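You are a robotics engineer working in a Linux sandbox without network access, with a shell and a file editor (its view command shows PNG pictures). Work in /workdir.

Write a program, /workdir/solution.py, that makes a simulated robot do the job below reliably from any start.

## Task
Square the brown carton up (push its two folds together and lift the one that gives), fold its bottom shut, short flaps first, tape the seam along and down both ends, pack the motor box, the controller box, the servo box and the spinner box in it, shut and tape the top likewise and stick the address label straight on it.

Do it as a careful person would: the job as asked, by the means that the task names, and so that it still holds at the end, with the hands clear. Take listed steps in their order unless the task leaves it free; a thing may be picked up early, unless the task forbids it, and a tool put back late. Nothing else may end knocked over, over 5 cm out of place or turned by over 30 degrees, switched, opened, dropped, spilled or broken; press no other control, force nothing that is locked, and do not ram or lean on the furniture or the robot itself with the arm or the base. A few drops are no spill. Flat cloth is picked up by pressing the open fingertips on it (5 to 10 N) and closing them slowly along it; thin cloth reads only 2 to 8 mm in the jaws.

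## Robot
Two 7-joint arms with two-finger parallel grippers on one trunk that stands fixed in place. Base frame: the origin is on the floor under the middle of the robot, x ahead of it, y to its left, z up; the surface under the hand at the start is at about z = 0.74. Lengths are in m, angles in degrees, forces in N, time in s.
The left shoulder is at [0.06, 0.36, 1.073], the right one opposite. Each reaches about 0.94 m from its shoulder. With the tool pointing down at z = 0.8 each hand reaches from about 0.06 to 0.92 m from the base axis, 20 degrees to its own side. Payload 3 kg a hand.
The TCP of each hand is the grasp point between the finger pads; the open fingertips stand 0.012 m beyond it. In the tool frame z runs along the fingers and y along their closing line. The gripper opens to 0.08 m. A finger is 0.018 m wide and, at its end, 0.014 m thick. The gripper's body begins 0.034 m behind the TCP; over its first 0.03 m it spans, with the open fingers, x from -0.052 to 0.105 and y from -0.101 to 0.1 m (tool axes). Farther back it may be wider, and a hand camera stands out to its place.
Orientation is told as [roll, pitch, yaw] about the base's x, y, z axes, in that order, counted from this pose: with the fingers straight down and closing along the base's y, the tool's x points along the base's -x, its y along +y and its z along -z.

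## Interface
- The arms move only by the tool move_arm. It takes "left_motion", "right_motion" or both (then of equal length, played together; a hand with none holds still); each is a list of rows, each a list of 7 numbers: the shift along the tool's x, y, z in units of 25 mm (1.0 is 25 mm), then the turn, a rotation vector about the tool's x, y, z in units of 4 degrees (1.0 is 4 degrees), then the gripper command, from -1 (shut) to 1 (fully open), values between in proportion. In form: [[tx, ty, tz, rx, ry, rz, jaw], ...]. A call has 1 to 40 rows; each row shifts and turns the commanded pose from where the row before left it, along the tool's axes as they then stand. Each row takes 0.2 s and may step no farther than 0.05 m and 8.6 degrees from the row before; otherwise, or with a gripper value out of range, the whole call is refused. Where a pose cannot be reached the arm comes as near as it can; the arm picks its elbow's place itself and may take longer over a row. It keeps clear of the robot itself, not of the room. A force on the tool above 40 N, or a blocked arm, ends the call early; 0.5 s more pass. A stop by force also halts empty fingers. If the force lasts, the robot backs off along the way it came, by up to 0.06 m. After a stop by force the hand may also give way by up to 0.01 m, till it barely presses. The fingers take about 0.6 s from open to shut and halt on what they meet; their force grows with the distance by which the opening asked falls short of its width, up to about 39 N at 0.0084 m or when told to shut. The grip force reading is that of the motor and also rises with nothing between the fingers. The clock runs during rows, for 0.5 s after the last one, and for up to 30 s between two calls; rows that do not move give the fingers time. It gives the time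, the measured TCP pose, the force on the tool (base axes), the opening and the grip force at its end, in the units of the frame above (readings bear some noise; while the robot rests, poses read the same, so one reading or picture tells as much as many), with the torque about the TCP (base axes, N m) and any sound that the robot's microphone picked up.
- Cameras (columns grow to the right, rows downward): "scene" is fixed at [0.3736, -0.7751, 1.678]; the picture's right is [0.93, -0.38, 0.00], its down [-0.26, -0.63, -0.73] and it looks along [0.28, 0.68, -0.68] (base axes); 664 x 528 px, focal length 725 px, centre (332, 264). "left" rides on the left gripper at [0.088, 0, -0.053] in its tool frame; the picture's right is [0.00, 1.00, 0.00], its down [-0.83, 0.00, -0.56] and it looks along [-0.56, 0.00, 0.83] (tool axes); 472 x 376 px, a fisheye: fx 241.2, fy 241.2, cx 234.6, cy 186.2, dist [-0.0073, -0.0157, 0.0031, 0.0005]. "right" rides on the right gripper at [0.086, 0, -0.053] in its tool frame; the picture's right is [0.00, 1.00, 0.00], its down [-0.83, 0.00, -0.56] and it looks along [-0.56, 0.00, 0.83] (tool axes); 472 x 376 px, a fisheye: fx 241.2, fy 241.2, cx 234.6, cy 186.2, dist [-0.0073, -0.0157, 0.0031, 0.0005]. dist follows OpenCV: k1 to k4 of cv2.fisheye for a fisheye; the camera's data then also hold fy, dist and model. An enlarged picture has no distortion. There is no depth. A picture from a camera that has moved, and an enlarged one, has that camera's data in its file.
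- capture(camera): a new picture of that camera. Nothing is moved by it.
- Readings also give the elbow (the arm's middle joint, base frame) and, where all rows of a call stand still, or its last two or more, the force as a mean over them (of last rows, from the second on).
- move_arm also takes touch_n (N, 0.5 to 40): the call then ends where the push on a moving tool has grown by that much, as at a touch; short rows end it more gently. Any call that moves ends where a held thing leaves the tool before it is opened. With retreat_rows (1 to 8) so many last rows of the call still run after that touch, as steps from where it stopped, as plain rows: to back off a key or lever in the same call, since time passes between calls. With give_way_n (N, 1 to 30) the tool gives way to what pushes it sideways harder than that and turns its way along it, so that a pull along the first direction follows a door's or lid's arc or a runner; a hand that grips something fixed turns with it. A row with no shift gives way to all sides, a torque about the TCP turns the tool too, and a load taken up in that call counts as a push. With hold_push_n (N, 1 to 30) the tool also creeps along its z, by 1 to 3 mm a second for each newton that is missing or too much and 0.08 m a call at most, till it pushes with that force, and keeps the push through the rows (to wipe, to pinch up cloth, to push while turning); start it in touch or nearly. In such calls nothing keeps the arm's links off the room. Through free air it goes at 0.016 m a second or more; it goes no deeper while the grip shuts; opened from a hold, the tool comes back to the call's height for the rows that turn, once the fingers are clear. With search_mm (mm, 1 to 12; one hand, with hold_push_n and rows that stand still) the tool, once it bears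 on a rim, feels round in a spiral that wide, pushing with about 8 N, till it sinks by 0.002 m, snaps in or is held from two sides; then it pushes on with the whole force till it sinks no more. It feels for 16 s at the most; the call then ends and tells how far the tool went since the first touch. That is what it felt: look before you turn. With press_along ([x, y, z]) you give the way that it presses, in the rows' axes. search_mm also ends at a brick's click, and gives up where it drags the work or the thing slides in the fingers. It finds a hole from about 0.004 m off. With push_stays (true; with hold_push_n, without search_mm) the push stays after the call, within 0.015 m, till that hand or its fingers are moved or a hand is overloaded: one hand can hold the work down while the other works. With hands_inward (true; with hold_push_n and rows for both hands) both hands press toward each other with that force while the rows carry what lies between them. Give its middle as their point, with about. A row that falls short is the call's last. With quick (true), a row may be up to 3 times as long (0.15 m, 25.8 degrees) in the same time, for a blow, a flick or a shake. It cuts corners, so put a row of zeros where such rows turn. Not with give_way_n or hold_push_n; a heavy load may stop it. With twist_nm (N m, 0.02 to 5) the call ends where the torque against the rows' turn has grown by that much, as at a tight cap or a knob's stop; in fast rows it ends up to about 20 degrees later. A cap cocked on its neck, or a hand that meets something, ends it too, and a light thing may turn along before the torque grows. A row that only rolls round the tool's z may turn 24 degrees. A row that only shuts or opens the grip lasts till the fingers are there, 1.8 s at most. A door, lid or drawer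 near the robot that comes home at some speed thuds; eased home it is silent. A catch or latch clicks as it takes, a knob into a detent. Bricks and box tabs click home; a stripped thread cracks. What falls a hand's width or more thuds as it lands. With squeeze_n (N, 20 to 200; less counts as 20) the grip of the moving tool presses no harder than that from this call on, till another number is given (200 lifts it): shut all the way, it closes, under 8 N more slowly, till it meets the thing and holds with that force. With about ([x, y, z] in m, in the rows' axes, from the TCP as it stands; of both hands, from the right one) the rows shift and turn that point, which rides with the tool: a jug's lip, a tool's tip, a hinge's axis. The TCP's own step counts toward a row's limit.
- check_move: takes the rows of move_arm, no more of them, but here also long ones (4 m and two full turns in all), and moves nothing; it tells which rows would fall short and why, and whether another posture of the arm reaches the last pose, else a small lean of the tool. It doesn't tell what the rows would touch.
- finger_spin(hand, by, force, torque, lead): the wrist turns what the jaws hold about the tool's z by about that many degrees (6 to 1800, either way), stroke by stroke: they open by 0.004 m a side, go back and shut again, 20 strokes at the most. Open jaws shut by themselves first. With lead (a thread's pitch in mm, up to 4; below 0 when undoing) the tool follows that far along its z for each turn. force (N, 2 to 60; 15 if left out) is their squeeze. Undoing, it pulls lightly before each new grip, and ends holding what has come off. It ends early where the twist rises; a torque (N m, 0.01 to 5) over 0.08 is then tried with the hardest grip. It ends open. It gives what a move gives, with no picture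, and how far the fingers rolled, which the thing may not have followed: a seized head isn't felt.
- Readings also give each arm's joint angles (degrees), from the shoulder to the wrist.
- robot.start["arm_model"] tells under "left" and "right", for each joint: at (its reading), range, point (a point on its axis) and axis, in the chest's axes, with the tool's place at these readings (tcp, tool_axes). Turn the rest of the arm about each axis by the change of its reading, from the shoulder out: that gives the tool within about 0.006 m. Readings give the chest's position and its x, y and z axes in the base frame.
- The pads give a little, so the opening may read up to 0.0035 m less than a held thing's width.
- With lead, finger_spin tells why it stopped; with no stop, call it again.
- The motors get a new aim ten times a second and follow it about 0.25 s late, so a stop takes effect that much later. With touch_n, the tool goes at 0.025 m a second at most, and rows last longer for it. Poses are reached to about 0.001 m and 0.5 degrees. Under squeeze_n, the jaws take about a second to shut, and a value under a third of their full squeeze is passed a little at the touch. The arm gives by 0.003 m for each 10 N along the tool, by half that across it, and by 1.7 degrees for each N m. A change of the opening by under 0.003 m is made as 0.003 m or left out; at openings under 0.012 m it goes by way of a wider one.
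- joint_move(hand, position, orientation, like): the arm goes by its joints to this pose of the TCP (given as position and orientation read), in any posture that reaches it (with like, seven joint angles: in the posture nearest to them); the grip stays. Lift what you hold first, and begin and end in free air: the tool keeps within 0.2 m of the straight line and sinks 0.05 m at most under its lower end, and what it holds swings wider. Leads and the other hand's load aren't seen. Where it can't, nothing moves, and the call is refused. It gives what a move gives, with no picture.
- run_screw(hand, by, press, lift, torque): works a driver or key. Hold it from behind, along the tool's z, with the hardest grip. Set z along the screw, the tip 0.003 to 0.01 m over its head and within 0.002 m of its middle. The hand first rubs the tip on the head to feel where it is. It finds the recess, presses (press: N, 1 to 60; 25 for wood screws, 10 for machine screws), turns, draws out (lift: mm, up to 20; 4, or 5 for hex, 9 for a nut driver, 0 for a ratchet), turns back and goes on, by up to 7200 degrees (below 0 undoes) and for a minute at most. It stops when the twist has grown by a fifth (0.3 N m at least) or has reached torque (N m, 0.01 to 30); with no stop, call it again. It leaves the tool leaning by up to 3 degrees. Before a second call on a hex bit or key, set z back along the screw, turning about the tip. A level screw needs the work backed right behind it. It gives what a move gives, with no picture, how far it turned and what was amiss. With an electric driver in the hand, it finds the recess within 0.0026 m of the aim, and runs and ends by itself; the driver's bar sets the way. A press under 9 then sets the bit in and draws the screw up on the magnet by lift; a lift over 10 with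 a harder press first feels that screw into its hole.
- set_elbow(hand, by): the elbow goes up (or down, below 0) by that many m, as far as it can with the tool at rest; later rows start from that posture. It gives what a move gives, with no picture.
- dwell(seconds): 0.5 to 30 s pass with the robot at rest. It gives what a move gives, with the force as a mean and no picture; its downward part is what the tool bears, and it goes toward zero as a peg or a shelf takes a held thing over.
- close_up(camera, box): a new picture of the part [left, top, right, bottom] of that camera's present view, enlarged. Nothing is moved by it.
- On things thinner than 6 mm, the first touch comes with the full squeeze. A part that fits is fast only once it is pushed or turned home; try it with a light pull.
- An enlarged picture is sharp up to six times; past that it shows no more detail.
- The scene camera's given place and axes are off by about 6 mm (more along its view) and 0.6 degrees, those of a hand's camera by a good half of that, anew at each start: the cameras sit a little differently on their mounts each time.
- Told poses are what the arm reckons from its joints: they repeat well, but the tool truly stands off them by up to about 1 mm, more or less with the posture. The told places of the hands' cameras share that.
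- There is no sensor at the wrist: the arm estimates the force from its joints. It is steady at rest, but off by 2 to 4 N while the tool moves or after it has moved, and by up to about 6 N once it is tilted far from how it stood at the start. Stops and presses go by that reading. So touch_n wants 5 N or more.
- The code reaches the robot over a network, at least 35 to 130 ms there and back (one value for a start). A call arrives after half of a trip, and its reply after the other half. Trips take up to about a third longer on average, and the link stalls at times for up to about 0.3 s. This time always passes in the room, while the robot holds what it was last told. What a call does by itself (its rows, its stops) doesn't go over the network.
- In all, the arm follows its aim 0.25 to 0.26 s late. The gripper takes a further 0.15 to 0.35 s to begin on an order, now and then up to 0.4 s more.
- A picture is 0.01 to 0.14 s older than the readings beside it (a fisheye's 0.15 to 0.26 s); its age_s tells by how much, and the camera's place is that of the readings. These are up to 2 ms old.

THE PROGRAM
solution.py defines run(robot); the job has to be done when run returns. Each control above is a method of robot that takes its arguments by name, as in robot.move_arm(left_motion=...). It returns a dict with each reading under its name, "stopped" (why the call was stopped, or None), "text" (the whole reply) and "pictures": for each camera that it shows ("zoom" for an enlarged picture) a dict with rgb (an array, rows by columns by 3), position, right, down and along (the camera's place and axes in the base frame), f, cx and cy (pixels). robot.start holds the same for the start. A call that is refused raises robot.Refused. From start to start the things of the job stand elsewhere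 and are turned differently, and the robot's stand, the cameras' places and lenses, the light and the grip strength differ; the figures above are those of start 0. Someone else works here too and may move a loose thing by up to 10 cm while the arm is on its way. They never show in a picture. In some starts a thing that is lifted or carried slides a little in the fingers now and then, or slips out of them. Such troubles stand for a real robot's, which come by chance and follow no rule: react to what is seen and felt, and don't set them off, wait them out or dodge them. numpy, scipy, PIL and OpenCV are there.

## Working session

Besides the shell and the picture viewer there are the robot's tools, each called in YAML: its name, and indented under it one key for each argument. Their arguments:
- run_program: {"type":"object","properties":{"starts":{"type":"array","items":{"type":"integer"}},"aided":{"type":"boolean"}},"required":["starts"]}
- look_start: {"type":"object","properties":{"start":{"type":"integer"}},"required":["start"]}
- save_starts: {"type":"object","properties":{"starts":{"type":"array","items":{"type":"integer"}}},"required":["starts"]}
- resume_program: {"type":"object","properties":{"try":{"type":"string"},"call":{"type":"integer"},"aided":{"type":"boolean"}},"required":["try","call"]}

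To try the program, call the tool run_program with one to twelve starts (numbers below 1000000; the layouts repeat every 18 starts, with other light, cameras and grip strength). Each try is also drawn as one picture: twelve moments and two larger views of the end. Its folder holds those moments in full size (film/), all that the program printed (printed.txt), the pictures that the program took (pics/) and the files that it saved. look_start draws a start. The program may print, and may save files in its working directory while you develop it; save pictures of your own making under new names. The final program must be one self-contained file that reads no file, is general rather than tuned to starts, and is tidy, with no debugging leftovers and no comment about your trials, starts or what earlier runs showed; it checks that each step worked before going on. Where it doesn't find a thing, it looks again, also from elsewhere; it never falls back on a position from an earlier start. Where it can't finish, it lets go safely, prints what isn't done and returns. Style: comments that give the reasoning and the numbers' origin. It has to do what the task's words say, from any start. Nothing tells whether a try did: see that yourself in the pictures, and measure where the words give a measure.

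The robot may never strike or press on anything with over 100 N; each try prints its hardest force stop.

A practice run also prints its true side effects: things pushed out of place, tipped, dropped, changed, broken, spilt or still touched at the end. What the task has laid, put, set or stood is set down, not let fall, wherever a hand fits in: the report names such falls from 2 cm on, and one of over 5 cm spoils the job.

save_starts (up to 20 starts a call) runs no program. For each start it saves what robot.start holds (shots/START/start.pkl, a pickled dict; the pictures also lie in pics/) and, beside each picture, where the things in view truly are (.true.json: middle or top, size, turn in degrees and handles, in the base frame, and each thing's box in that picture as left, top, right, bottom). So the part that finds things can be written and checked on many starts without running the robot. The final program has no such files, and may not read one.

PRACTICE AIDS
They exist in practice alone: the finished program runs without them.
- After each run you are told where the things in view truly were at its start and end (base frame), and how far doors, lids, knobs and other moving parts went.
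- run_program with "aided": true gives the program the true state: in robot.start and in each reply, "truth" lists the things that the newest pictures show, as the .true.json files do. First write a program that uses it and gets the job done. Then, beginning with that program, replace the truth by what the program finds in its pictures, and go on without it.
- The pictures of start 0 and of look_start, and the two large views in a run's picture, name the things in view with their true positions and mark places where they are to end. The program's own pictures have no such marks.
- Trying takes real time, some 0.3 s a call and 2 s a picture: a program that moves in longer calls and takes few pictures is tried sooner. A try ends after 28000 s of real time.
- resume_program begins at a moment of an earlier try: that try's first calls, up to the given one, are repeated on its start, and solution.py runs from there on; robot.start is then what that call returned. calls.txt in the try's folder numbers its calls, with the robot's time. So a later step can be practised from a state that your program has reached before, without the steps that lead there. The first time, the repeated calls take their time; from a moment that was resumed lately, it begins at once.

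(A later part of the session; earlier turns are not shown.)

```bash
cd /workdir && cat src/5_strokes.py
```

```text
# ======================================================================================
# Strokes: the hands' poses, each about the middle of the thing that it works on
# ======================================================================================

LOW_FOLD = -0.185     # x of the flat carton's fold that stays on the table
HINGE = 0.04          # x of the crease about which the other fold swings up,
SHORT_WALL = 0.15     # and the length of that swing's arm,
FLAT_ANGLE = 2        # which lies at this angle to begin with


def raised(pose, height):
    return shifted(pose, height * Z)


def backed(pose, distance):
    return shifted(pose, -distance * pose.R[:, 2])


def fingertips(place, R, jaw):
    """The pose that has the middle between the fingertips at a place."""
    return Pose(place - TIP * R[:, 2], R, jaw)


def stop_pose(lean, push):
    """Left fingertips as a stop on the table, push m into the low fold, leaning away from it."""
    R = turn(Y, -lean) @ DOWN
    front, heel = R @ vec(-HALF_FINGER, 0, TIP), R @ vec(HALF_FINGER, 0, TIP)
    return Pose(vec(LOW_FOLD + push - front[0], 0, TABLE + 0.0025 - heel[2]), R, 0.03)


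def fold_pose(angle, push):
    """The open right hand astride the other fold, with the short wall raised by angle.

    The outer finger leans by 12 degrees, so that its tip hooks under the fold's edge. It
    reaches 5 mm down the edge at first, as the table allows no more, and 11 mm later."""
    R = turn(Z, 90) @ turn(X, 12) @ DOWN
    fold = vec(HINGE + SHORT_WALL * cos(angle), 0, TABLE + 0.007 + SHORT_WALL * sin(angle))
    depth = np.interp(angle, (0, 40), (0.005, 0.011))
    tip = fold - depth * vec(min(sin(12) / cos(12), cos(angle) / sin(angle)), 0, 1)
    return Pose(tip + R @ vec(0, OPEN / 2, -TIP) - push * X, R, OPEN)


def side_pose(hand, middle, half, pitch, jaw, roll=0.0):
    """A hand that points inward along y and down by pitch, its fingers' edge half from middle."""
    up = turn(Y, roll) @ Z
    R = frame(-SIDE[hand] * cos(pitch) * Y - sin(pitch) * up, up)
    return fingertips(middle + SIDE[hand] * (half + HALF_FINGER * abs(sin(pitch))) * Y, R, jaw)


# Rolling the carton between both hands about y: the height of the grip at the start, in the
# air and at the end, half the width gripped, the opening, and roll and pitch at start and end.
Roll = namedtuple('Roll', 'heights half jaw rolls pitches')
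# From lying on a long wall to standing on its top flaps, held by the short walls' middles.
STAND_UP = Roll((TABLE + OUTER_WIDE, 0.905, RIM_ON_FLAPS - WALL / 2 + 0.002), OUTER_LONG, 0.045,
                (0, 90), (22, 22))
# From there onto its taped bottom, held 20 mm toward the open top so that the hands end
# clear of the table. At the end the cameras are uppermost, and allow a pitch of 30 at most.
TURN_OVER = Roll((RIM_ON_FLAPS - WALL / 2 - 0.02, 0.92, TABLE + 0.075), OUTER_WIDE, 0.07,
                 (-180, 0), (38, 30))


def roll_pose(hand, roll, height, share, out):
    """A hand's pose after this share of a roll, out m off the wall."""
    angle, pitch = (np.interp(share, (0, 1), ends) for ends in (roll.rolls, roll.pitches))
    return side_pose(hand, height * Z, roll.half + out, pitch * cos(angle), roll.jaw, angle)


def roll_stroke(hand, roll):
    """The parts of a roll: come down, grip, lift and roll, set down, let go, leave."""
    start, air, end = roll.heights
    squeeze = -0.005   # into each wall: about 10 N, enough to carry the carton by friction
    return [[roll_pose(hand, roll, *values) for values in part] for part in (
        [(start + 0.16, 0, 0.05), (start + 0.04, 0, 0.025), (start, 0, 0.012)],
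        [(start, 0, squeeze)],
        [(air, share, squeeze) for share in np.linspace(0, 1, 31)],
        [(end, 1, squeeze)],
        [(end, 1, 0.008)],
        [(end + 0.03, 1, 0.04)])]


# Ways of the fingers over the flaps, as (inward from the crease, up from it).
# The short flaps spring back by nearly half, so they are creased right down to their walls.
SHORT_FLAP_IN = [(-0.03, 0.13), (-0.03, 0.05), (0, 0.05), (0.01, 0.047), (0.02, 0.04), (0.025, 0.03),
                 (0.025, -0.022), (0.022, -0.03), (0.005, -0.03)]
SHORT_FLAP_OUT = [(0.025, -0.02), (0.025, 0.03), (0.01, 0.13)]
LONG_FLAP_IN = [(-0.02, 0.048), (0.005, 0.055), (0.022, 0.05), (0.033, 0.04), (0.04, 0.028),
                (0.045, 0.018), (0.05, 0.005), (0.05, 0.004)]
FROM_BESIDE = [(-0.06, 0.17), (-0.05, 0.04)]
FROM_BENEATH = [(-0.1, 0.17), (-0.095, 0.0), (-0.06, -0.002), (-0.052, 0.015), (-0.04, 0.034)]
LONG_FLAP_OUT = [(0.03, 0.035), (0, 0.06), (-0.06, 0.16)]
SPREAD = -75   # bent out to 137 degrees, the long flaps come back to this
SPREAD_IN = [(0.033, 0.13), (0.033, 0.054), (0.021, 0.054), (-0.0045, 0.049), (-0.032, 0.034),
             (-0.05, 0.018), (-0.055, 0.002), (-0.053, -0.018), (-0.046, -0.032), (-0.038, -0.041)]
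SPREAD_OUT = [(-0.055, -0.02), (-0.06, 0.0), (-0.055, 0.04), (-0.07, 0.18)]


def short_flap_stroke(hand, carton, way):
    """An upright, open hand astride a short wall; the right one takes the end at +x.

    On a sheared carton the hands work toward its sharp corners, which draws it square. Where
    spread long flaps allow it, the left hand leans out of the right forearm's way."""
    end = -SIDE[hand]
    lean = 12 if hand == 'left' and carton.long[0] < -20 else 0
    R = turn(X, -lean) @ turn(Z, 90) @ DOWN
    aside = np.clip(0.0015 * carton.shear, -0.018, 0.018)
    return at(carton.place, [fingertips(vec(end * (HALF_LONG - inward + OPEN / 2), end * aside,
                                            carton.rim - SHORT_DROP + up), R, OPEN)
                             for inward, up in way])


def long_flap_stroke(hand, carton, way):
    """Once they are down, the bottom flaps are slid along each other, which draws the carton square.

    Left sheared, the top's short flaps would catch on the long walls."""
    shear = np.clip(carton.shear, -4, 4) if carton.rim == RIM_ON_FLAPS else 0
    along = -SIDE[hand] * 1.4 * HALF_WIDE * sin(shear) * X   # some of that is lost in give
    return at(carton.place, [side_pose(hand, (carton.rim + up) * Z + along * (up < 0.005 < inward),
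                                       HALF_WIDE - inward, 30, 0.07) for inward, up in way])


def spread_stroke(hand, carton, way):
    """The fingers' lower edge draws a long flap outward."""
    R = side_pose(hand, 0 * Z, 0, 45, OPEN).R
    return at(carton.place, [Pose(vec(0, SIDE[hand] * (HALF_WIDE - BOARD / 2 - inward), carton.rim + up)
                                  - R @ vec(-HALF_FINGER, 0, TIP), R, OPEN) for inward, up in way])


def hold_both_flaps(carton, height):
    """The left hand with a finger on each long flap, leaning away from the far end.

    The fingers close in as the flaps go down, where a lighter push keeps them shut."""
    return at(carton.place, [fingertips(vec(-0.07, 0, top_of(carton) + 0.004 + height),
                                        turn(Y, -25) @ DOWN, OPEN if height > 0.02 else 0.045)])[0]


def hold_left_flap(carton, height):
    """The left hand on its own side's flap, clear of the gun's way along the seam."""
    return at(carton.place, [side_pose('left', (top_of(carton) + 0.007 + height) * Z,
                                       0.05 + max(height - 0.02, 0), 37, OPEN)])[0]


# The gun's roller as (x, up from the top), and the handle's angle: 90 is upright, 0 points to -x.
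# The tape sticks where the roller presses it with 4 N or more.
# Sideways the upright gun is soft in the jaws: 14 mm into the far wall make 5 to 6 N.
FAR_WALL = OUTER_LONG + ROLLER - 0.014
GUN_READY = [(0.15, 0.1, 88), (FAR_WALL + 0.034, 0.03, 88), (FAR_WALL + 0.034, -0.046, 88)]
GUN_FAR_END = [(FAR_WALL, -0.046, 88), (FAR_WALL, -0.008, 88)]
# The roller has to be wholly above the top before it moves in, or it catches the flaps' ends.
# It rises 15 mm more than that, in case the gun has slid in the fingers.
GUN_FAR_EDGE = [(OUTER_LONG, 0.003, 88), (OUTER_LONG + 0.001, 0.013, 88), (OUTER_LONG + 0.001, 0.03, 88),
                (OUTER_LONG - 0.007, 0.03, 100), (OUTER_LONG - 0.007, 0.027, 100)]
GUN_TOP = [(x, ROLLER - 0.004, 100) for x in (OUTER_LONG - 0.007, OUTER_LONG - 0.05, 0.005 - OUTER_LONG)]
# At over 20 degrees the gun's frame would catch on the near wall.
NEAR_WALL = -OUTER_LONG - ROLLER
GUN_NEAR_EDGE = [(0.005 - OUTER_LONG, 0.019, 100), (NEAR_WALL, 0.018, 12), (NEAR_WALL - 0.009, 0.006, 12),
                 (NEAR_WALL - 0.009, -0.013, 12), (NEAR_WALL - 0.006, -0.013, 12)]
# The blade cuts only tape that spans freely, so the gun goes on down off the wall and then tilts.
GUN_CUT = [(NEAR_WALL - 0.005, up, angle) for up, angle in
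           ((-0.043, 25), (-0.075, 35), (-0.075, 46), (-0.075, 50), (-0.075, 53), (-0.075, 56))]
GUN_AWAY = [(-OUTER_LONG - 0.045, -0.07, 52), (-OUTER_LONG - 0.09, 0.07, 52)]
# Spheres that cover the held gun (tool frame): handle, roll and nose.
GUN_SPHERES = vec(*[[*(vec(x, y, 0.769) - GUN_GRIP.p) @ GUN_GRIP.R, radius] for x, y, radius in (
    (-0.17, -0.025, 0.02), (-0.135, -0.025, 0.02), (0.022, 0.022, 0.036), (-0.022, 0.022, 0.036),
    (0.022, -0.022, 0.036), (-0.022, -0.022, 0.036), (0.065, -0.033, 0.035), (0.098, -0.052, 0.03))])


def gun_stroke(carton, way, slid=0.0):
    """The right hand's poses for a way of the roller; the gun turns about the roller.

    slid is how far the gun has slid out of the fingers along its handle."""
    points = [way[0]]
    for a, b in zip(way, way[1:]):
        points += [*np.linspace(a, b, int(abs(b[2] - a[2]) / 4) + 2)[1:]]
    poses = []
    for x, up, angle in points:
        gun = frame(-Y, vec(cos(angle), 0, -sin(angle)))
        poses.append(Pose(vec(x, 0, top_of(carton) + up) + gun @ (GUN_GRIP.p - slid * X - GUN_ROLLER),
                          gun @ GUN_GRIP.R, 0.0))
    return at(carton.place, poses)


def lay_down_stroke():
    """Pinch the top of a standing gun's roll, and tip it over its lower edge well past balance."""
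    edge = vec(0.119, 0.029, TABLE)
    return [Pose(edge + turn(X, -angle) @ vec(0, -0.029, 0.1), turn(X, -angle) @ DOWN, OPEN)
            for angle in range(0, 51, 10)]


# The gripper's body is 0.2 m long in a carton of 0.22 m, and the short flaps need 75 mm at each
# end, so the boxes go in two stacks across the middle. For each: its y there, the box that it
# goes on, whether the jaws span its length, how far from its middle toward the hand's camera
# (that is, -y) it is held, and how far below its top.
# The servo box passes the controller box with 7 mm to spare if both touch their walls, so they
# are aimed 1 mm into them. It is held high, since the hand's back comes down on that stack.
Slot = namedtuple('Slot', 'y below lengthwise offset depth')
SLOTS = {'motor box': Slot(0.031, None, False, 0.029, 0.006),
         'controller box': Slot(0.029, 'motor box', False, 0.028, 0.006),
         'servo box': Slot(-0.0525, None, True, -0.014, 0.0),
         'spinner box': Slot(-0.051, 'servo box', False, -0.005, 0.006)}
CARTON_FLOOR = TABLE + BOARD


def box_pose(slot, foot, height, jaw):
    """The hand on a box that stands at the origin, with the jaws along x.

    It leans by 15 degrees, which keeps its camera above the carton's rim."""
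    return Pose(vec(0, -slot.offset, foot + height - slot.depth),
                frame(vec(0, -sin(15), -cos(15)), -Y), jaw)


def label_pose(x, y, z, pitch, side, jaw):
    """Fingertips at a place, one above the other, pointing along +x and down by pitch."""
    return fingertips(vec(x, y, z), frame(vec(cos(pitch), 0, -sin(pitch)), side * Y), jaw)


def peel_stroke(side):
    """Come round the label's free edge; pinch it, bent up in line with the jaws; peel it up.

    The jaws' plane passes 4 mm above the feeder's hard lip, so the pinch lifts the label off it."""
    x, z = -0.029, LABEL_Z + 0.0135
    return ([label_pose(x + dx, 0, z + dz, 35, side, 0.03)
             for dx, dz in ((-0.05, 0.13), (-0.04, -0.005), (-0.02, -0.009), (0, -0.008))],
            [label_pose(x + dx, 0, z + dz, 35, side, 0)
             for dx, dz in ((0, 0), (-0.005, 0.01), (-0.02, 0.035), (-0.06, 0.1))])


LABEL_ASIDE = 0.04   # the leaflet shows the label on one long flap, lengthwise and centred


def stick_stroke(carton, side):
    """Swing the label down about its far end; free the fingers from it; leave."""
    def about_end(angle, radius=0.072):
        return label_pose(LABEL_LENGTH / 2 - radius * cos(angle), LABEL_ASIDE,
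                          top_of(carton) + radius * sin(angle), 50, side, 0)
    down = [raised(about_end(57), 0.09), raised(about_end(57), 0.005),
            *map(about_end, (57, 48, 40, 30, 20, 12, 9))]
    # The upper finger lifts off while the lower one, on the glue, stays and then slides back.
    opened = shifted(down[-1], 0.007 * vec(sin(50), 0, cos(50)), 0.014)
    free = [opened, shifted(opened, vec(-0.02, 0, 0.002)), shifted(opened, vec(-0.05, 0, 0.04))]
    return at(carton.place, down), at(carton.place, free)
```

```bash
cd /workdir && cat src/6_job.py | head -420
```

```text
# ======================================================================================
# The job
# ======================================================================================

# Where the flat carton can be squared and stood up, and where it can then be taped: there the
# right arm reaches past the far end, and still has room at the near end. The first is the best.
SQUARING_SITES = [vec(*site) for site in product(
    (0.44, 0.42, 0.46, 0.48, 0.5), (-0.15, -0.13, -0.17, -0.11, -0.19, -0.09, -0.21, -0.07, -0.05, -0.03),
    (-90, -84, -96))]
TAPING_SITES = [vec(x, y, yaw) for x in (0.61, 0.6, 0.62, 0.59) for y, yaw in (
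    (0.0, -2), (-0.01, -3), (0.01, -1), (-0.02, -5), (0.02, 0), (-0.03, -6), (0.03, 1), (-0.04, -8))]
ATTEMPTS = 6
ROOM = 0.012   # kept between a working hand and other things
# Nothing is slid over the table's near edge toward the robot's base.
NEAR_EDGE = upright_block(-0.33, 0, 0, (1, 2, 0.2))


# A thing in a hand: its name, its width between the jaws, and where it is to be put back: its
# place there and the hand's pose.
Held = namedtuple('Held', 'name width place grip')


def footprint(half_x, half_y, heights):
    """Points (as spheres of radius 0) that fill a rectangle, at each of the heights."""
    xs, ys = (np.linspace(-half, half, int(2 * half / 0.03) + 2) for half in (half_x, half_y))
    return vec(*product(xs, ys, heights, [0]))


def spheres_at(place, spheres):
    return carried(spheres, Pose(vec(*place[:2], 0), turn(Z, place[2])))


def circling(way):
    """The poses after the first of a way over the table, with small circles added where it turns.

    Two fingertips can turn a thing only while it slides, by about 25 degrees per circle of 8 mm."""
    poses = [pose for a, b in zip(way, way[1:]) for pose in between(a, b, steps_between(a, b, 0.04, 2.5))]
    turned = np.cumsum([np.linalg.norm(turn_between(a.R, b.R)) for a, b in zip(way[:1] + poses, poses)])
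    if turned[-1] < 2:
        return poses
    # One circle per 18 degrees leaves a margin; the first and last half circles are spirals.
    phases = turned / turned[-1] * 360 * np.ceil(turned[-1] / 18)
    circled = []
    for a, b, first, last in zip(way[:1] + poses, poses, [0, *phases], phases):
        count = int((last - first) / 60) + 1
        for pose, phase in zip(between(a, b, count), np.linspace(first, last, count + 1)[1:]):
            radius = 0.008 * min(1, phase / 180, (phases[-1] - phase) / 180)
            circled.append(shifted(pose, radius * vec(cos(phase), sin(phase), 0)))
    return circled


def both(stroke, *arguments):
    return {hand: stroke(hand, *arguments) for hand in SIDE}


def opened_on(site):
    """The carton as it lies after being squared at a site: it springs back by a few degrees."""
    return Carton(vec(*placed(middle_of_opened(5), site)[:2], site[2]), None, 5, (0, 0), (0, 0))


def middle_of_opened(shear):
    """Where the lying carton's middle is, about the middle that it had when flat."""
    return (HINGE - OUTER_LONG + OUTER_WIDE * sin(shear) - 0.002) * X


def roll_strokes(roll, carton):
    """Both hands' strokes for a roll, part by part. A lying carton is held by its short walls."""
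    place = carton.place + vec(0, 0, 90 if carton.rim is None else 0)
    parts = zip(*[roll_stroke(hand, roll) for hand in SIDE])
    return [{hand: at(place, poses) for hand, poses in zip(SIDE, part)} for part in parts]


def joined(parts):
    return {hand: [pose for part in parts for pose in part[hand]] for hand in SIDE}


class Job:
    """The steps of the job. Each begins by looking, so that it can be tried again."""

    def __init__(self, robot):
        self.arms = Arms(robot)
        self.eyes = Eyes(self.arms)
        self.carton = None                 # the opened carton as last measured
        self.meant = None                  # and as the present step is to leave it
        self.reserved = np.empty((0, 4))   # spheres that the work at the chosen sites sweeps
        self.held = {}                     # hand -> what it holds
        self.gun_home = None               # where the gun belongs, as long as it is not there
        self.label_side = None             # which way round the hand holds the label, if it does
        self.label = None                  # the label's place on the carton, once it is there
        self.retrying = False

    # ---- looking round ----

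    def survey(self):
        arms, eyes = self.arms, self.eyes
        pictures = eyes.sweep()
        eyes.find_wall(pictures[2])
        eyes.find_leaflet(pictures[1:])
        for name in ('flat', 'gun', 'label', *BOXES):
            match, place = eyes.spot(name, pictures)
            if match > 0.5:
                eyes.enter(name, place)
        eyes.forget('unseen high')
        for hand, names in (('right', ['gun']), ('left', ['label', *BOXES])):
            arms.park(OTHER[hand])
            eyes.calibrate(hand, eyes.locate('flat', hand))
            for name in names:
                eyes.locate(name, hand)
        eyes.forget('unseen')

    # ---- making room ----

    def choose_site(self, sites, needs, workable):
        """Take the roomiest of the sites that the arms can work at, and clear it of boxes.

        needs holds the spheres that the work sweeps, about the origin."""
        arms = self.arms

        def boxes_in_way(spheres):
            return [name for name in BOXES if name in arms.room
                    and clearance([arms.room[name]], spheres[:, :3], spheres[:, 3]) < ROOM]

        def worth(site):
            spheres = spheres_at(site, needs)
            return (min(arms.gap(spheres, ('table', 'carton', *BOXES)), 2 * ROOM)
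                    - ROOM / 2 * len(boxes_in_way(spheres))
                    - 0.03 * np.linalg.norm((site - sites[0]) * vec(2, 1, 0.004)))
        for site in sorted(sites, key=worth, reverse=True)[:20]:
            spheres = spheres_at(site, needs)
            if arms.gap(spheres, ('table', 'carton', *BOXES)) > 0 and workable(site) > 0.25:
                self.reserved = spheres
                for name in boxes_in_way(spheres):
                    self.move_aside(name)
                return site
        raise Trouble('there is no room to work on the carton')

    def plan_slide(self, spheres, start, goals, name):
        """The shortest of some random ways over the table to any goal: a list of places, or None."""
        blocks = self.arms.blocks(('table', name)) + [NEAR_EDGE]
        random, ways = self.arms.random, []
        for attempt in range(600):
            goal = goals[random.integers(len(goals))].copy()
            goal[2] = start[2] + wrap(goal[2] - start[2])
            stops = start + (goal - start) * np.sort(random.uniform(0, 1, (2, 3)), 0)
            stops[:, :2] += random.normal(0, min(attempt * 0.002, 0.07), (2, 2))
            corners = [start, *(stops if attempt else []), goal]
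            way = np.vstack([np.linspace(a, b, int(np.abs((b - a) / (0.015, 0.015, 4)).max()) + 2)[1:]
                             for a, b in zip(corners, corners[1:])])
            centres = np.array([placed(spheres[:, :3], place) for place in [start, *way]])
            gaps = clearance(blocks, centres, spheres[:, 3])
            travel = np.r_[0, np.linalg.norm(np.diff(centres, axis=0), axis=-1).mean(1).cumsum()]
            # Near a tight start or goal it is enough to draw away steadily.
            needed = np.minimum(gaps[0] + 0.1 * travel, max(gaps[-1], 0) + 0.1 * (travel[-1] - travel))
            if (gaps > needed.clip(max=ROOM) - 0.002).all():
                ways.append((travel[-1], way))
            if len(ways) == 12 or (ways and len(goals) == 1 and attempt == 0):
                break
        return min(ways, key=lambda found: found[0])[1] if ways else None

    def reach_for_slide(self, name, outline, start, goals, grips):
        """Bring the handiest of the grips (hand, pose on the thing) over it, ready to slide it."""
        arms, options = self.arms, []
        for hand, grip in grips:
            stroke = at(start, [backed(grip, 0.09), grip])
            if arms.gap(arms.swept(hand, between(*stroke, 4)), ('table', name)) < ROOM / 2:
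                continue
            way = self.plan_slide(np.vstack([outline, arms.swept(hand, [grip])]), start, goals, name)
            if way is not None:
                stroke += [at(place, [grip])[0] for place in way]
                options.append((arms.choose(hand, stroke, [name], alone=True)[0], hand, stroke, way[-1]))
                if options[-1][0] > 0.6 - 0.04 * len(options):
                    break
        if not options:
            raise Trouble(f'there is no free way to slide the {name}')
        _, hand, stroke, goal = max(options, key=lambda option: option[0])
        if arms.choose(hand, stroke, [name])[0] < 0.5:
            arms.park(OTHER[hand])
        arms.begin(hand, stroke, [name])
        return hand, stroke, goal

    def drag(self, hand, stroke, force):
        """Press the fingertips on a thing and take it along."""
        arms = self.arms
        arms.go(hand, backed(stroke[1], 0.02))
        arms.go(hand, raised(stroke[1], 0.003), step=0.006)
        arms.press(hand, -Z, force, 0.02)
        depth = arms.aim[hand].p[2] - stroke[1].p[2]
        arms.go(hand, *[raised(pose, depth) for pose in circling(stroke[1:])])
        arms.go(hand, backed(stroke[-1], 0.09))

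    def picks(self, name, place):
        """The ways to pick a box up as its slot requires: (gap to other things, stroke) for each."""
        slot, (width, length, height) = SLOTS[name], self.eyes.sizes[name]
        grip = box_pose(slot, TABLE, height, min((length if slot.lengthwise else width) + 0.02, OPEN))
        strokes = [at(place + vec(0, 0, 90 * quarter), [raised(grip, 0.08), grip, raised(grip, 0.15)])
                   for quarter in range(4) if width == length or quarter % 2 == slot.lengthwise]
        return [(self.arms.gap(self.arms.swept('left', between(*stroke[1:], 5) + stroke[1:2]),
                               ('table', name)), stroke) for stroke in strokes]

    def move_aside(self, name):
        """Slide a box to a spot on the left hand's side that is free and where it can be picked up."""
        arms, eyes = self.arms, self.eyes
        start = eyes.locate(name, 'left')
        width, length, height = eyes.sizes[name]
        outline = footprint(width / 2, length / 2, [TABLE + height / 2])

        def worth(spot):
            spheres = spheres_at(spot, outline)
            to_work = sphere_gap(spheres[:, :3], spheres[:, 3], self.reserved[:, :3], self.reserved[:, 3])
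            room = min(arms.gap(spheres, ('table', name)) - 0.015, to_work,
                       max(gap for gap, _ in self.picks(name, spot)) + 0.02)
            return min(room, 0.035) - 0.05 * np.linalg.norm(spot - start)
        spots = [vec(x, y, start[2]) for x, y in product(np.arange(0.37, 0.78, 0.025),
                                                         np.arange(0.12, 0.46, 0.025))]
        spots = sorted(spots, key=worth, reverse=True)[:6]
        # Spread along the box the fingers also keep it from turning; shut, they fit in any way round.
        grips = [fingertips((TABLE + height) * Z, turn(Z, yaw) @ DOWN, length - 0.028) for yaw in (0, 180)]
        grips += [fingertips((TABLE + height + HALF_FINGER * sin(lean)) * Z,
                             turn(Z, yaw - start[2]) @ turn(Y, -lean) @ DOWN, 0.014)
                  for lean in (0, 20, 35) for yaw in (-90, 90, 0, -45, 45, -135, 135)]
        hand, stroke, goal = self.reach_for_slide(name, outline, start, spots,
                                                  [('left', grip) for grip in grips])
        if not eyes.unmoved(hand, cuboid(arms.room[name]), BOXES[name].colour, 0.005):
            raise Trouble(f'the {name} has been moved')
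        self.drag(hand, stroke, 6)
        eyes.enter(name, goal)
        eyes.locate(name, hand)

    # ---- squaring the carton up ----

    def bring_flat(self):
        """Slide the flat carton to where both hands can work on it. Returns its place there."""
        arms, eyes = self.arms, self.eyes
        place = eyes.locate('flat', 'right')
        outline = footprint(*FLAT_HALF, [TABLE + 0.006])
        rolling = joined(roll_strokes(STAND_UP, opened_on(vec(0, 0, 0))))
        needs = np.vstack([outline, arms.swept('left', [stop_pose(4, -0.01), stop_pose(32, -0.01)]),
                           arms.swept('right', [fold_pose(2, -0.015), fold_pose(20, 0)]),
                           *[arms.swept(hand, rolling[hand][::3]) for hand in SIDE]])
        site = self.choose_site(SQUARING_SITES, needs, lambda site: arms.choose_both(
            joined(roll_strokes(STAND_UP, opened_on(site))), ('carton', *BOXES))[0])
        grips = [(hand, fingertips((TABLE + 0.0115) * Z, turn(Z, yaw) @ DOWN, OPEN))
                 for hand in ('right', 'left') for yaw in (90, -90)]
        for _ in range(6):
            if np.linalg.norm(place[:2] - site[:2]) < 0.01 and abs(wrap(place[2] - site[2])) < 3:
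                return place
            hand, stroke, goal = self.reach_for_slide('carton', outline, place, [site], grips)
            if eyes.unmoved(hand, placed(FLAT, place), 'card', 0.008):
                self.drag(hand, stroke, 9)
                eyes.enter('flat', goal)
            place = eyes.locate('flat', hand)
        raise Trouble('the flat carton does not follow the hand')

    def square_up(self):
        # An attempt that was cut short may have opened it after all.
        if not (self.meant and self.lies_open()):
            self.raise_fold(self.bring_flat(), FLAT_ANGLE)
            if not self.lies_open():
                raise Trouble('the carton has not stayed open')

    def lies_open(self):
        try:
            return self.look_at_carton()
        except Trouble:
            self.meant = None
            return False

    def raise_fold(self, place, start):
        """Push the two folds together and lift the one that gives, from the angle start on."""
        arms = self.arms

        def hands(angle, push):
            # As the wall rises, the stop has to lean out of its way.
            return {'left': at(place, [stop_pose(np.clip(angle - 40, 4, 32), push)]),
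                    'right': at(place, [fold_pose(angle, push)])}
        near = hands(start, -0.012)
        over, close = ({hand: [raised(near[hand][0], height)] for hand in SIDE} for height in (0.11, 0.02))
        angles = [start] + [angle for angle in (5, 8, 15, 20, 30, 45, 60, 70, 83) if angle > start]
        arms.begin_both(joined([over, near, *[hands(angle, 0) for angle in angles]]), ['carton'])
        if start == FLAT_ANGLE and not self.eyes.unmoved('right', placed(FLAT, place), 'card', 0.004):
            raise Trouble('the flat carton has been moved')
        self.meant = opened_on(place)
        arms.move(close)
        arms.move(near, step=0.01)
        # Flat, the folds give at about 25 N; the robot stops at 40 N. Each mm of push adds some 2 N.
        push = 0.01
        for _ in range(4 if start == FLAT_ANGLE else 0):
            arms.move(hands(start, push), step=0.003)
            squeeze = (arms.force('right') - arms.force('left')) @ turn(Z, place[2]) @ X / 2
            if squeeze > 28.5:
                break
            push += min((30.5 - squeeze) / 2000, 0.005)
        # Once the walls part, little push is needed.
        arms.move(joined([hands(angle, np.interp(angle, (6, 24), (push, 0.007))) for angle in angles]),
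                  step=0.01, swing=3)
        # The right hand now bears on the fold and holds the carton down while the stop leaves.
        stop = arms.aim['left']
        away = turn(Z, place[2]) @ -X
        arms.go('left', shifted(stop, 0.01 * away + 0.01 * Z), step=0.005)
        arms.go('left', *at(place, [raised(stop_pose(0, -0.07), 0.09), raised(stop_pose(0, -0.13), 0.2)]))
        # The creases spring back by some 50 degrees, so they are bent that far past square.
        ready = arms.aim['right']

        def swung(angle):
            return shifted(ready, SHORT_WALL * ((cos(83) - cos(angle)) * away + (sin(angle) - sin(83)) * Z))
        arms.go('right', *map(swung, (90, 100, 110, 120, 131)), step=0.01)
        # They go no farther than 135 degrees, so the last few are taken by feel.
        with suppress(Trouble):
            arms.press('right', unit(swung(138).p - swung(131).p), 12, 0.018)
        arms.wait(1)
        arms.go('right', *[raised(swung(angle), 0.004) for angle in (130, 120, 110, 100, 90)],
                shifted(swung(90), -0.03 * away + 0.07 * Z), step=0.012)

    def look_at_carton(self):
        """Measure the carton, be it as the present step means to leave it or as it was before."""
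        self.carton = self.eyes.locate_carton(*filter(None, (self.meant, self.carton)))
        self.meant = None
        return self.carton

    def roll_over(self, roll, result):
        """Take the carton between both hands, roll it in the air and set it down again."""
        arms = self.arms
        parts = come, grip, swing, *rest = roll_strokes(roll, self.carton)
        arms.begin_both(joined(parts), ['carton'])
        self.meant = result
        arms.move(come, step=0.025)
        free = arms.force('left') - arms.force('right')
        try:
            arms.move(grip, step=0.003)
            outward = unit(arms.aim['left'].p - arms.aim['right'].p)
            if (arms.force('left') - arms.force('right') - free) @ outward / 2 < 3.5:
                raise Trouble('the carton is not firm between the hands')
            arms.move(swing, step=0.02, swing=6)
        except Trouble:
            # Stopped halfway, the carton is taken back the way it came rather than let fall.
            done = np.argmin([np.linalg.norm(turn_between(arms.aim['left'].R, pose.R))
                              for pose in swing['left']])
            arms.move({hand: swing[hand][:done][::-1] + grip[hand] + come[hand][::-1] for hand in SIDE},
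                      step=0.01, swing=6)
            raise
        for part, step in zip(rest, (0.01, 0.003, 0.02)):
            arms.move(part, step=step)
        self.look_at_carton()

    def stand_up(self):
        # Walls that lean much slip off the fingertips, so the carton is squared once more.
        if self.carton.rim is None and self.carton.shear > 12:
            place, shear = self.carton.place, self.carton.shear
            self.raise_fold(vec(*placed(-middle_of_opened(shear), place)[:2], place[2]), 90 - shear)
            self.look_at_carton()
        if self.carton.rim is None:
            self.roll_over(STAND_UP, self.carton._replace(rim=RIM_ON_FLAPS))
        if self.carton.rim is None:
            raise Trouble('the carton still lies on its side')

    def turn_over(self):
        # Either way up it has the same outline; the tape tells them apart.
        def tape_is_up():
            return self.eyes.seam_shows(self.carton._replace(rim=RIM_ON_FLAPS))
        upright = {'rim': RIM_ON_BOTTOM, 'short': (0, 0), 'long': (0, 0)}
        if not self.retrying or tape_is_up():
            self.roll_over(TURN_OVER, self.carton._replace(shear=-self.carton.shear, **upright))
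            if tape_is_up():
                raise Trouble('the carton has not turned over')
        self.carton = self.carton._replace(**upright)
        self.eyes.enter_carton(self.carton)

    def bring_to_taping_site(self):
        """Pinch a long flap and lead the standing carton round till its seam points ahead."""
        arms = self.arms
        upright = Carton(vec(0, 0, 0), RIM_ON_BOTTOM, 0, (0, 0), (SPREAD, SPREAD))
        outline = footprint(OUTER_LONG, OUTER_WIDE, [TABLE + 0.01, TABLE + 0.07])
        rolling = joined(roll_strokes(TURN_OVER, upright))
        taping = gun_stroke(upright, GUN_READY + GUN_FAR_END + GUN_FAR_EDGE + GUN_NEAR_EDGE + GUN_CUT)
        needs = np.vstack([outline, arms.swept('right', taping[::3]),
                           *[carried(GUN_SPHERES, pose) for pose in taping[:4]],
                           footprint(OUTER_LONG, OUTER_WIDE + FLAP, [TABLE + 0.01]),
                           *[arms.swept(hand, rolling[hand][::3] + rolling[hand][-3:]
                                        + short_flap_stroke(hand, upright, SHORT_FLAP_IN)
                                        + spread_stroke(hand, upright, SPREAD_IN[-4:])
                                        + long_flap_stroke(hand, upright, FROM_BENEATH)) for hand in SIDE]])
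        site = self.choose_site(TAPING_SITES, needs, lambda site: arms.choose(
            'right', at(site, taping), ('carton', *BOXES), alone=True)[0])
        for _ in range(4):
            carton = self.carton
            if np.linalg.norm(carton.place[:2] - site[:2]) < 0.008 and abs(wrap(carton.place[2] - site[2])) < 2:
                return
            reach = FLAP - 0.015
            grip = Pose(vec(0, OUTER_WIDE - reach * sin(carton.long[0]), carton.rim + reach), DOWN, 0.05)
            hand, stroke, goal = self.reach_for_slide('carton', outline, carton.place, [site], [('left', grip)])
            arms.go(hand, stroke[1], step=0.02)
            arms.jaws(hand, 0)
            arms.go(hand, *[pose._replace(jaw=0) for pose in stroke[2:]])
            arms.jaws(hand, 0.05)
            arms.nudge(hand, 0.07 * Z)
            self.carton = carton._replace(place=goal)
            self.look_at_carton()
        raise Trouble('the carton does not follow the hand')

    # ---- flaps ----

    def work_flaps(self, stroke, way_in, way_out, hold, **result):
        """Both hands at once, so that their pushes cancel and the light carton stays put."""
        arms = self.arms
        arms.begin_both(both(stroke, self.carton, way_in + way_out), ['carton'])
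        self.meant = self.carton._replace(**result)
        arms.move(both(stroke, self.carton, way_in[1:2]), step=0.025)
        arms.move(both(stroke, self.carton, way_in[2:]), step=0.008)
        arms.wait(hold)
        arms.move(both(stroke, self.carton, way_out), step=0.015)
        return self.look_at_carton()

    def fold_short_flaps(self):
        carton = self.work_flaps(short_flap_stroke, SHORT_FLAP_IN, SHORT_FLAP_OUT, 3, shear=0, short=(98, 98))
        if min(carton.short) < 80:
            raise Trouble('the short flaps do not stay down')

    def fold_long_flaps(self):
        approach = FROM_BENEATH if min(self.carton.long) < -15 else FROM_BESIDE
        carton = self.work_flaps(long_flap_stroke, approach + LONG_FLAP_IN, LONG_FLAP_OUT, 15, long=(38, 38))
```

```bash
cd /workdir && cat src/6_job.py | tail -n +421
```

```text
        if min(carton.long) < 28:
            raise Trouble('the long flaps do not stay leaning in')

    def spread_long_flaps(self):
        carton = self.work_flaps(spread_stroke, SPREAD_IN, SPREAD_OUT, 1, long=(SPREAD, SPREAD))
        if max(carton.long) > -55:
            raise Trouble('the long flaps do not stay spread')

    # ---- taking and putting back ----

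    def grip(self, hand, name, stroke, faces, colour, width, squeeze):
        """Grip a thing by a stroke (over it, on it, lifted), after a last glance at it."""
        arms = self.arms
        arms.begin(hand, stroke, [name])
        arms.go(hand, raised(stroke[1], 0.04))
        if not self.eyes.unmoved(hand, faces, colour, 0.004):
            raise Trouble(f'the {name} has been moved')
        arms.go(hand, stroke[1], step=0.008)
        arms.jaws(hand, 0, squeeze_n=squeeze)
        if abs(arms.width(hand) - width) > 0.005:
            arms.jaws(hand, stroke[1].jaw)
            raise Trouble(f'the {name} is not between the fingers')
        self.held[hand] = Held(name, width, self.eyes.places[name], stroke[1])
        self.eyes.forget(name)
        self.eyes.glance(hand)

    def lift(self, hand, pose):
        self.arms.go(hand, pose._replace(jaw=0), step=0.02)
        self.check_hold(hand)

    def check_hold(self, hand):
        held = self.held[hand]
        if self.arms.width(hand) < held.width / 2:
            self.released(hand)
            # Till it is found again, it is taken to lie under the hand.
            pose = self.arms.aim[hand]
            below = held.place + vec(*(pose.p - held.grip.p)[:2], 0)
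            self.eyes.enter(held.name, below)
            raise Trouble(f'the {held.name} has slipped out of the fingers')

    def released(self, hand):
        del self.held[hand]
        self.arms.load[hand] = np.empty((0, 4))

    def lower(self, hand, pose):
        """Lower what a hand holds to a pose or till it bears on something. Returns the height left."""
        # At 10 mm a second, the 0.25 s that a stop takes add no more than about 10 N.
        self.arms.go(hand, raised(pose, -0.002)._replace(jaw=0), step=0.002, touch_n=6)
        self.check_hold(hand)
        return self.arms.aim[hand].p[2] - pose.p[2]

    def put_back(self, hand):
        arms, held = self.arms, self.held[hand]
        over, near = (raised(held.grip, height)._replace(jaw=0) for height in (0.15, 0.025))
        arms.begin(hand, [over, near, held.grip])
        arms.go(hand, near, step=0.025)
        self.lower(hand, held.grip)
        arms.jaws(hand, held.grip.jaw)
        self.released(hand)
        self.eyes.enter(held.name, held.place)
        if held.name == 'gun':
            self.gun_home = None
        arms.nudge(hand, 0.12 * Z)

    # ---- tape ----

    def lay_gun_down(self, place):
        arms = self.arms
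        tipping = at(place, lay_down_stroke())
        arms.begin('right', [raised(tipping[0], 0.08), *tipping, backed(tipping[-1], 0.08)], ['gun'])
        arms.go('right', tipping[0], step=0.015)
        arms.jaws('right', 0, squeeze_n=20)
        arms.go('right', *[pose._replace(jaw=0) for pose in tipping[1:]], swing=5)
        arms.jaws('right', OPEN)
        arms.go('right', backed(tipping[-1], 0.08), step=0.01)
        self.eyes.gun_stands = False
        self.eyes.enter('gun', vec(*placed(vec(0.121, 0.085, 0), place)[:2], place[2]))

    def take_gun(self):
        arms, eyes = self.arms, self.eyes
        place = eyes.locate('gun', 'right')
        if eyes.gun_stands:
            self.lay_gun_down(place)
            place = eyes.locate('gun', 'right')
            if eyes.gun_stands:
                raise Trouble('the gun does not lie on its side')
        stroke = at(place, [raised(GUN_GRIP, 0.1), GUN_GRIP, raised(GUN_GRIP, 0.22)])
        self.grip('right', 'gun', stroke, placed(GUN_RED[:6], place), 'red', 2 * GUN_PARTS['handle'].half[1], 200)
        if self.gun_home is None:
            self.gun_home = place
        self.held['right'] = self.held['right']._replace(place=self.gun_home,
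                                                         grip=at(self.gun_home, [GUN_GRIP])[0])
        arms.load['right'] = GUN_SPHERES
        self.lift('right', stroke[2])

    def tape(self):
        if not self.retrying or self.eyes.untaped(self.carton):
            self.lay_strip()
            if bare := self.eyes.untaped(self.look_at_carton()):
                raise Trouble('there is no tape on ' + ' and '.join(bare))
        self.carton = self.carton._replace(long=(90, 90))

    def tidy_gun(self):
        """If the gun slipped on its way back and lies well off its place, put it there."""
        if self.gun_home is not None:
            off = self.eyes.locate('gun', 'right') - self.gun_home
            if self.eyes.gun_stands or np.linalg.norm(off[:2]) > 0.03 or abs(wrap(off[2])) > 15:
                self.take_gun()
                self.put_back('right')

    def lay_strip(self):
        """One strip: up the far wall, along the seam toward the robot, down the near wall."""
        arms, eyes = self.arms, self.eyes
        self.take_gun()
        carton = self.carton
        ahead = turn(Z, carton.place[2]) @ X
        first = gun_stroke(carton, GUN_READY + GUN_FAR_END + GUN_FAR_EDGE + GUN_TOP[:2])
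        second = gun_stroke(carton, GUN_TOP[1:] + GUN_NEAR_EDGE + GUN_CUT + GUN_AWAY)
        holding = ([hold_both_flaps(carton, 0.12)] + [hold_both_flaps(carton, 0)] * (len(first) - 1)
                   + [hold_left_flap(carton, 0)] * len(second))
        arms.begin_both({'left': holding, 'right': first + second}, ['carton'])
        arms.go('left', hold_both_flaps(carton, 0.06))
        arms.go('left', hold_both_flaps(carton, 0.021), hold_both_flaps(carton, 0.01), step=0.006)
        arms.wait(0.5)
        arms.go('left', hold_both_flaps(carton, -0.005), step=0.005)
        self.meant = carton._replace(long=(90, 90))
        eyes.enter_carton(self.meant)

        def lead(way, slid=0.0, **options):
            arms.go('right', *gun_stroke(carton, way, slid), **options)

        def beyond(way, slid=0.0):
            """How far the hand stands from where the end of a way would put it."""
            return arms.aim['right'].p - gun_stroke(carton, way, slid)[-1].p
        lead(GUN_READY, step=0.02)
        lead(GUN_FAR_END, step=0.006)
        lead(GUN_FAR_EDGE, step=0.005)
        # The readings drift by a few N on the way, so the top gets three times the push needed.
        push = arms.press('right', -Z, 12, 0.03)
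        slid = beyond(GUN_TOP[:1])[2]
        print('slid', slid, push)
        lead(GUN_TOP[1:2], slid, step=0.008)
        # The tape now holds the flaps, and the left hand gets out of the gun's way.
        arms.go('left', hold_both_flaps(carton, 0.04), hold_left_flap(carton, 0.05), hold_left_flap(carton, 0.015))
        arms.go('left', hold_left_flap(carton, 0), step=0.005)
        arms.press('left', -Z, 22, 0.02)
        arms.rub('right', (GUN_TOP[2][0] - GUN_TOP[1][0]) * ahead, 0.012, -Z, push)
        print('end', beyond(GUN_TOP, slid))
        lead(GUN_NEAR_EDGE, slid, step=0.02)
        # This wall is stiff against the level gun, and much over 10 N would shove the carton.
        push = arms.press('right', ahead, 8, 0.025)
        arms.rub('right', -0.03 * Z, 0.004, ahead, push)
        # The cut is made from where the roller has found the wall; 1 mm of that is the gun's give.
        wall = beyond([(NEAR_WALL, -0.043, 12)], slid) @ ahead - 0.001
        print('wall', wall, push)
        arms.nudge('right', -0.008 * ahead)
        arms.settle('right')
        for x, up, angle in GUN_CUT:
            lead([(x + wall, up, angle)], slid, step=0.01, swing=3)
            if 'snap' in arms.reading['text']:
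                break
        lead(GUN_AWAY[:1], slid, step=0.005)
        lead(GUN_AWAY[1:], slid, step=0.012)
        arms.go('left', hold_left_flap(carton, 0.1), step=0.02)
        arms.park('left')
        self.put_back('right')

    # ---- packing ----

    def take_box(self, name):
        arms, eyes = self.arms, self.eyes
        for _ in range(3):
            place = eyes.locate(name, 'left')
            merit, stroke = max(((min(arms.choose('left', stroke, [name])[0], gap / ROOM), stroke)
                                 for gap, stroke in self.picks(name, place)), key=lambda option: option[0])
            if merit > 0.2:
                break
            self.move_aside(name)
        else:
            raise Trouble(f'the fingers have no room round the {name}')
        body = cuboid(arms.room[name])
        self.grip('left', name, stroke, body, BOXES[name].colour, eyes.sizes[name][SLOTS[name].lengthwise], 25)
        points = (body[:, ::6].reshape(-1, 3) - stroke[1].p) @ stroke[1].R
        arms.load['left'] = np.column_stack([points, np.full(len(points), 0.005)])
        self.lift('left', stroke[2])

    def pack(self, name):
        arms, eyes, carton, slot = self.arms, self.eyes, self.carton, SLOTS[name]
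        arms.park('right')
        self.take_box(name)
        foot = CARTON_FLOOR + (eyes.sizes[slot.below][2] if slot.below else 0)
        final = shifted(box_pose(slot, foot, eyes.sizes[name][2], 0), slot.y * Y)
        # It passes the rim 15 mm nearer the middle, where nothing is in its way yet.
        outward = np.sign(slot.y) * Y
        stroke = at(carton.place, [shifted(final, (carton.rim + FLAP + 0.03 - foot) * Z - 0.015 * outward),
                                   shifted(final, (carton.rim - 0.01 - foot) * Z - 0.015 * outward),
                                   raised(final, carton.rim - 0.013 - foot), final])
        arms.begin('left', stroke, ['carton'])
        self.check_hold('left')
        eyes.glance('left')
        arms.go('left', stroke[1], step=0.015)
        arms.go('left', stroke[2], step=0.005)
        # If it catches on the other stack, it has to keep closer to its wall.
        for closer in (0, 0.003, 0.006, 0.009):
            if closer:
                arms.nudge('left', 0.004 * Z)
                arms.nudge('left', 0.003 * turn(Z, carton.place[2]) @ outward)
            if self.lower('left', at(carton.place, [shifted(final, closer * outward)])[0]) < 0.012:
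                break
        else:
            raise Trouble(f'the {name} does not go down to its place')
        arms.jaws('left', min(self.held['left'].width + 0.016, OPEN))
        self.released('left')
        arms.go('left', stroke[0]._replace(jaw=None), step=0.02)
        eyes.glance('left')

    # ---- the label ----

    def peel_label(self):
        arms, eyes = self.arms, self.eyes
        arms.park('right')
        place = eyes.locate('label', 'left')
        options = []
        for side in (1, -1):
            approach, peel = (at(place, part) for part in peel_stroke(side))
            gap = arms.gap(arms.swept('left', approach), ('label', 'feeder'))
            merit = min(arms.choose('left', approach + peel, ['label'])[0], gap / ROOM,
                        arms.choose('left', sum(stick_stroke(self.carton, side), []), ['carton'])[0])
            options.append((merit, side, approach, peel))
        _, side, approach, peel = max(options, key=lambda option: option[0])
        arms.begin('left', approach + peel, ['label'])
        eyes.glance('left')
        arms.go('left', *approach[1:3], step=0.02)
        eyes.glance('left')
        arms.go('left', approach[3], step=0.005)
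        # From here on the label counts as in the hand: its glue keeps it there whatever happens.
        self.label_side = side
        arms.go('left', peel[0]._replace(jaw=0.012), step=0.003)
        arms.jaws('left', 0, squeeze_n=20)
        arms.go('left', peel[1], step=0.003)
        arms.go('left', *peel[2:], step=0.006)
        eyes.glance('left')

    def stick_label(self):
        arms, eyes = self.arms, self.eyes
        if not self.label_side:
            if self.retrying and self.label_is_on():
                return
            self.peel_label()
        down, free = stick_stroke(self.carton, self.label_side)
        hanging = vec([0, 0, -0.02], [0, 0, -0.05]) + TIP * down[0].R[:, 2]
        arms.load['left'] = np.column_stack([hanging @ down[0].R, [0.035, 0.035]])
        eyes.forget('label')
        arms.begin('left', down + free, ['carton'])
        arms.go('left', down[1], step=0.02)
        eyes.glance('left')
        arms.go('left', *down[2:], step=0.005)
        arms.load['left'] = np.empty((0, 4))
        self.label_side = None
        arms.go('left', free[0])
        arms.wait(1)
        arms.go('left', free[1], step=0.004)
        arms.go('left', free[2], step=0.01)
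        if not self.label_is_on():
            raise Trouble('the label is not on the carton')

    def label_is_on(self):
        self.label = self.eyes.label_on(self.carton, vec(0, LABEL_ASIDE, 0))
        return self.label is not None

    def press_label(self):
        """Press each third of the label home, and see that it lies straight."""
        arms, carton = self.arms, self.carton
        if self.retrying and not self.label_is_on():
            raise Trouble('the label is not on the carton')
        spots = at(carton.place, at(self.label, [fingertips(vec(x, 0, top_of(carton)), DOWN, 0.02)
                                                 for x in (0.03, 0, -0.03)]))
        arms.begin('left', [raised(spots[0], 0.06)] + spots, ['carton'])
        for spot in spots:
            arms.go('left', raised(spot, 0.015))
            arms.go('left', raised(spot, 0.003), step=0.006)
            arms.press('left', -Z, 9, 0.015)
            arms.nudge('left', 0.02 * Z, step=0.01)
        arms.nudge('left', 0.06 * Z)
        if not self.label_is_on():
            raise Trouble('the label has come off')
        if abs(self.label[2]) > 5:
            print(f'The label lies askew by {abs(self.label[2]):.0f} degrees.')

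    def hands_clear(self):
        for hand in SIDE:
            self.arms.park(hand)

    def steps(self):
        """The job in its order, as (what it is called, how it is done)."""
        return [('look round', self.survey),
                ('square the carton up', self.square_up),
                ('stand it up', self.stand_up),
                ("fold the bottom's short flaps", self.fold_short_flaps),
                ('turn it to the gun', self.bring_to_taping_site),
                ("fold the bottom's long flaps", self.fold_long_flaps),
                ('tape the bottom', self.tape),
                ('turn it over', self.turn_over),
                ('spread the top flaps', self.spread_long_flaps),
                *[(f'pack the {name}', lambda name=name: self.pack(name)) for name in SLOTS],
                ('look at the packed carton', self.look_at_carton),
                ("fold the top's short flaps", self.fold_short_flaps),
                ("fold the top's long flaps", self.fold_long_flaps),
                ('tape the top', self.tape),
                ('put the gun in its place', self.tidy_gun),
                ('stick the label on', self.stick_label),
                ('press the label down', self.press_label),
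                ('take the hands clear', self.hands_clear)]

    # ---- when a step goes wrong ----

    def back_off(self):
        """Lift both hands out of whatever they were at, and put back a box or the gun."""
        arms = self.arms
        for hand in SIDE:
            with suppress(Trouble):
                if hand in self.held:
                    self.check_hold(hand)
            # 0.98 m is a hand's length above the carton's open flaps.
            if (rise := 0.98 - arms.aim[hand].p[2]) > 0:
                with suppress(Trouble):
                    arms.nudge(hand, rise * Z, step=0.012)
        for hand in list(self.held):
            self.put_back(hand)

    def attempt(self, step):
        """Do a step. After any trouble, back off, see how the carton stands and begin it anew."""
        for tried in range(ATTEMPTS):
            self.retrying = tried > 0
            try:
                if self.retrying:
                    self.back_off()
                    if self.carton:
                        self.look_at_carton()
                return step()
            except Trouble as trouble:
                print(f'Trouble: {trouble}.')
        raise Trouble(f'{ATTEMPTS} attempts have failed')

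    def let_go(self):
        for action in (self.back_off, self.hands_clear):
            with suppress(Trouble):
                action()


def run(robot):
    job = Job(robot)
    steps = job.steps()
    for index, (what, step) in enumerate(steps):
        try:
            job.attempt(step)
        except Trouble as trouble:
            print(f'Cannot {what}: {trouble}. Not done:', '; '.join(name for name, _ in steps[index:]))
            job.let_go()
            return
    print('The carton is packed, taped and labelled.')
```

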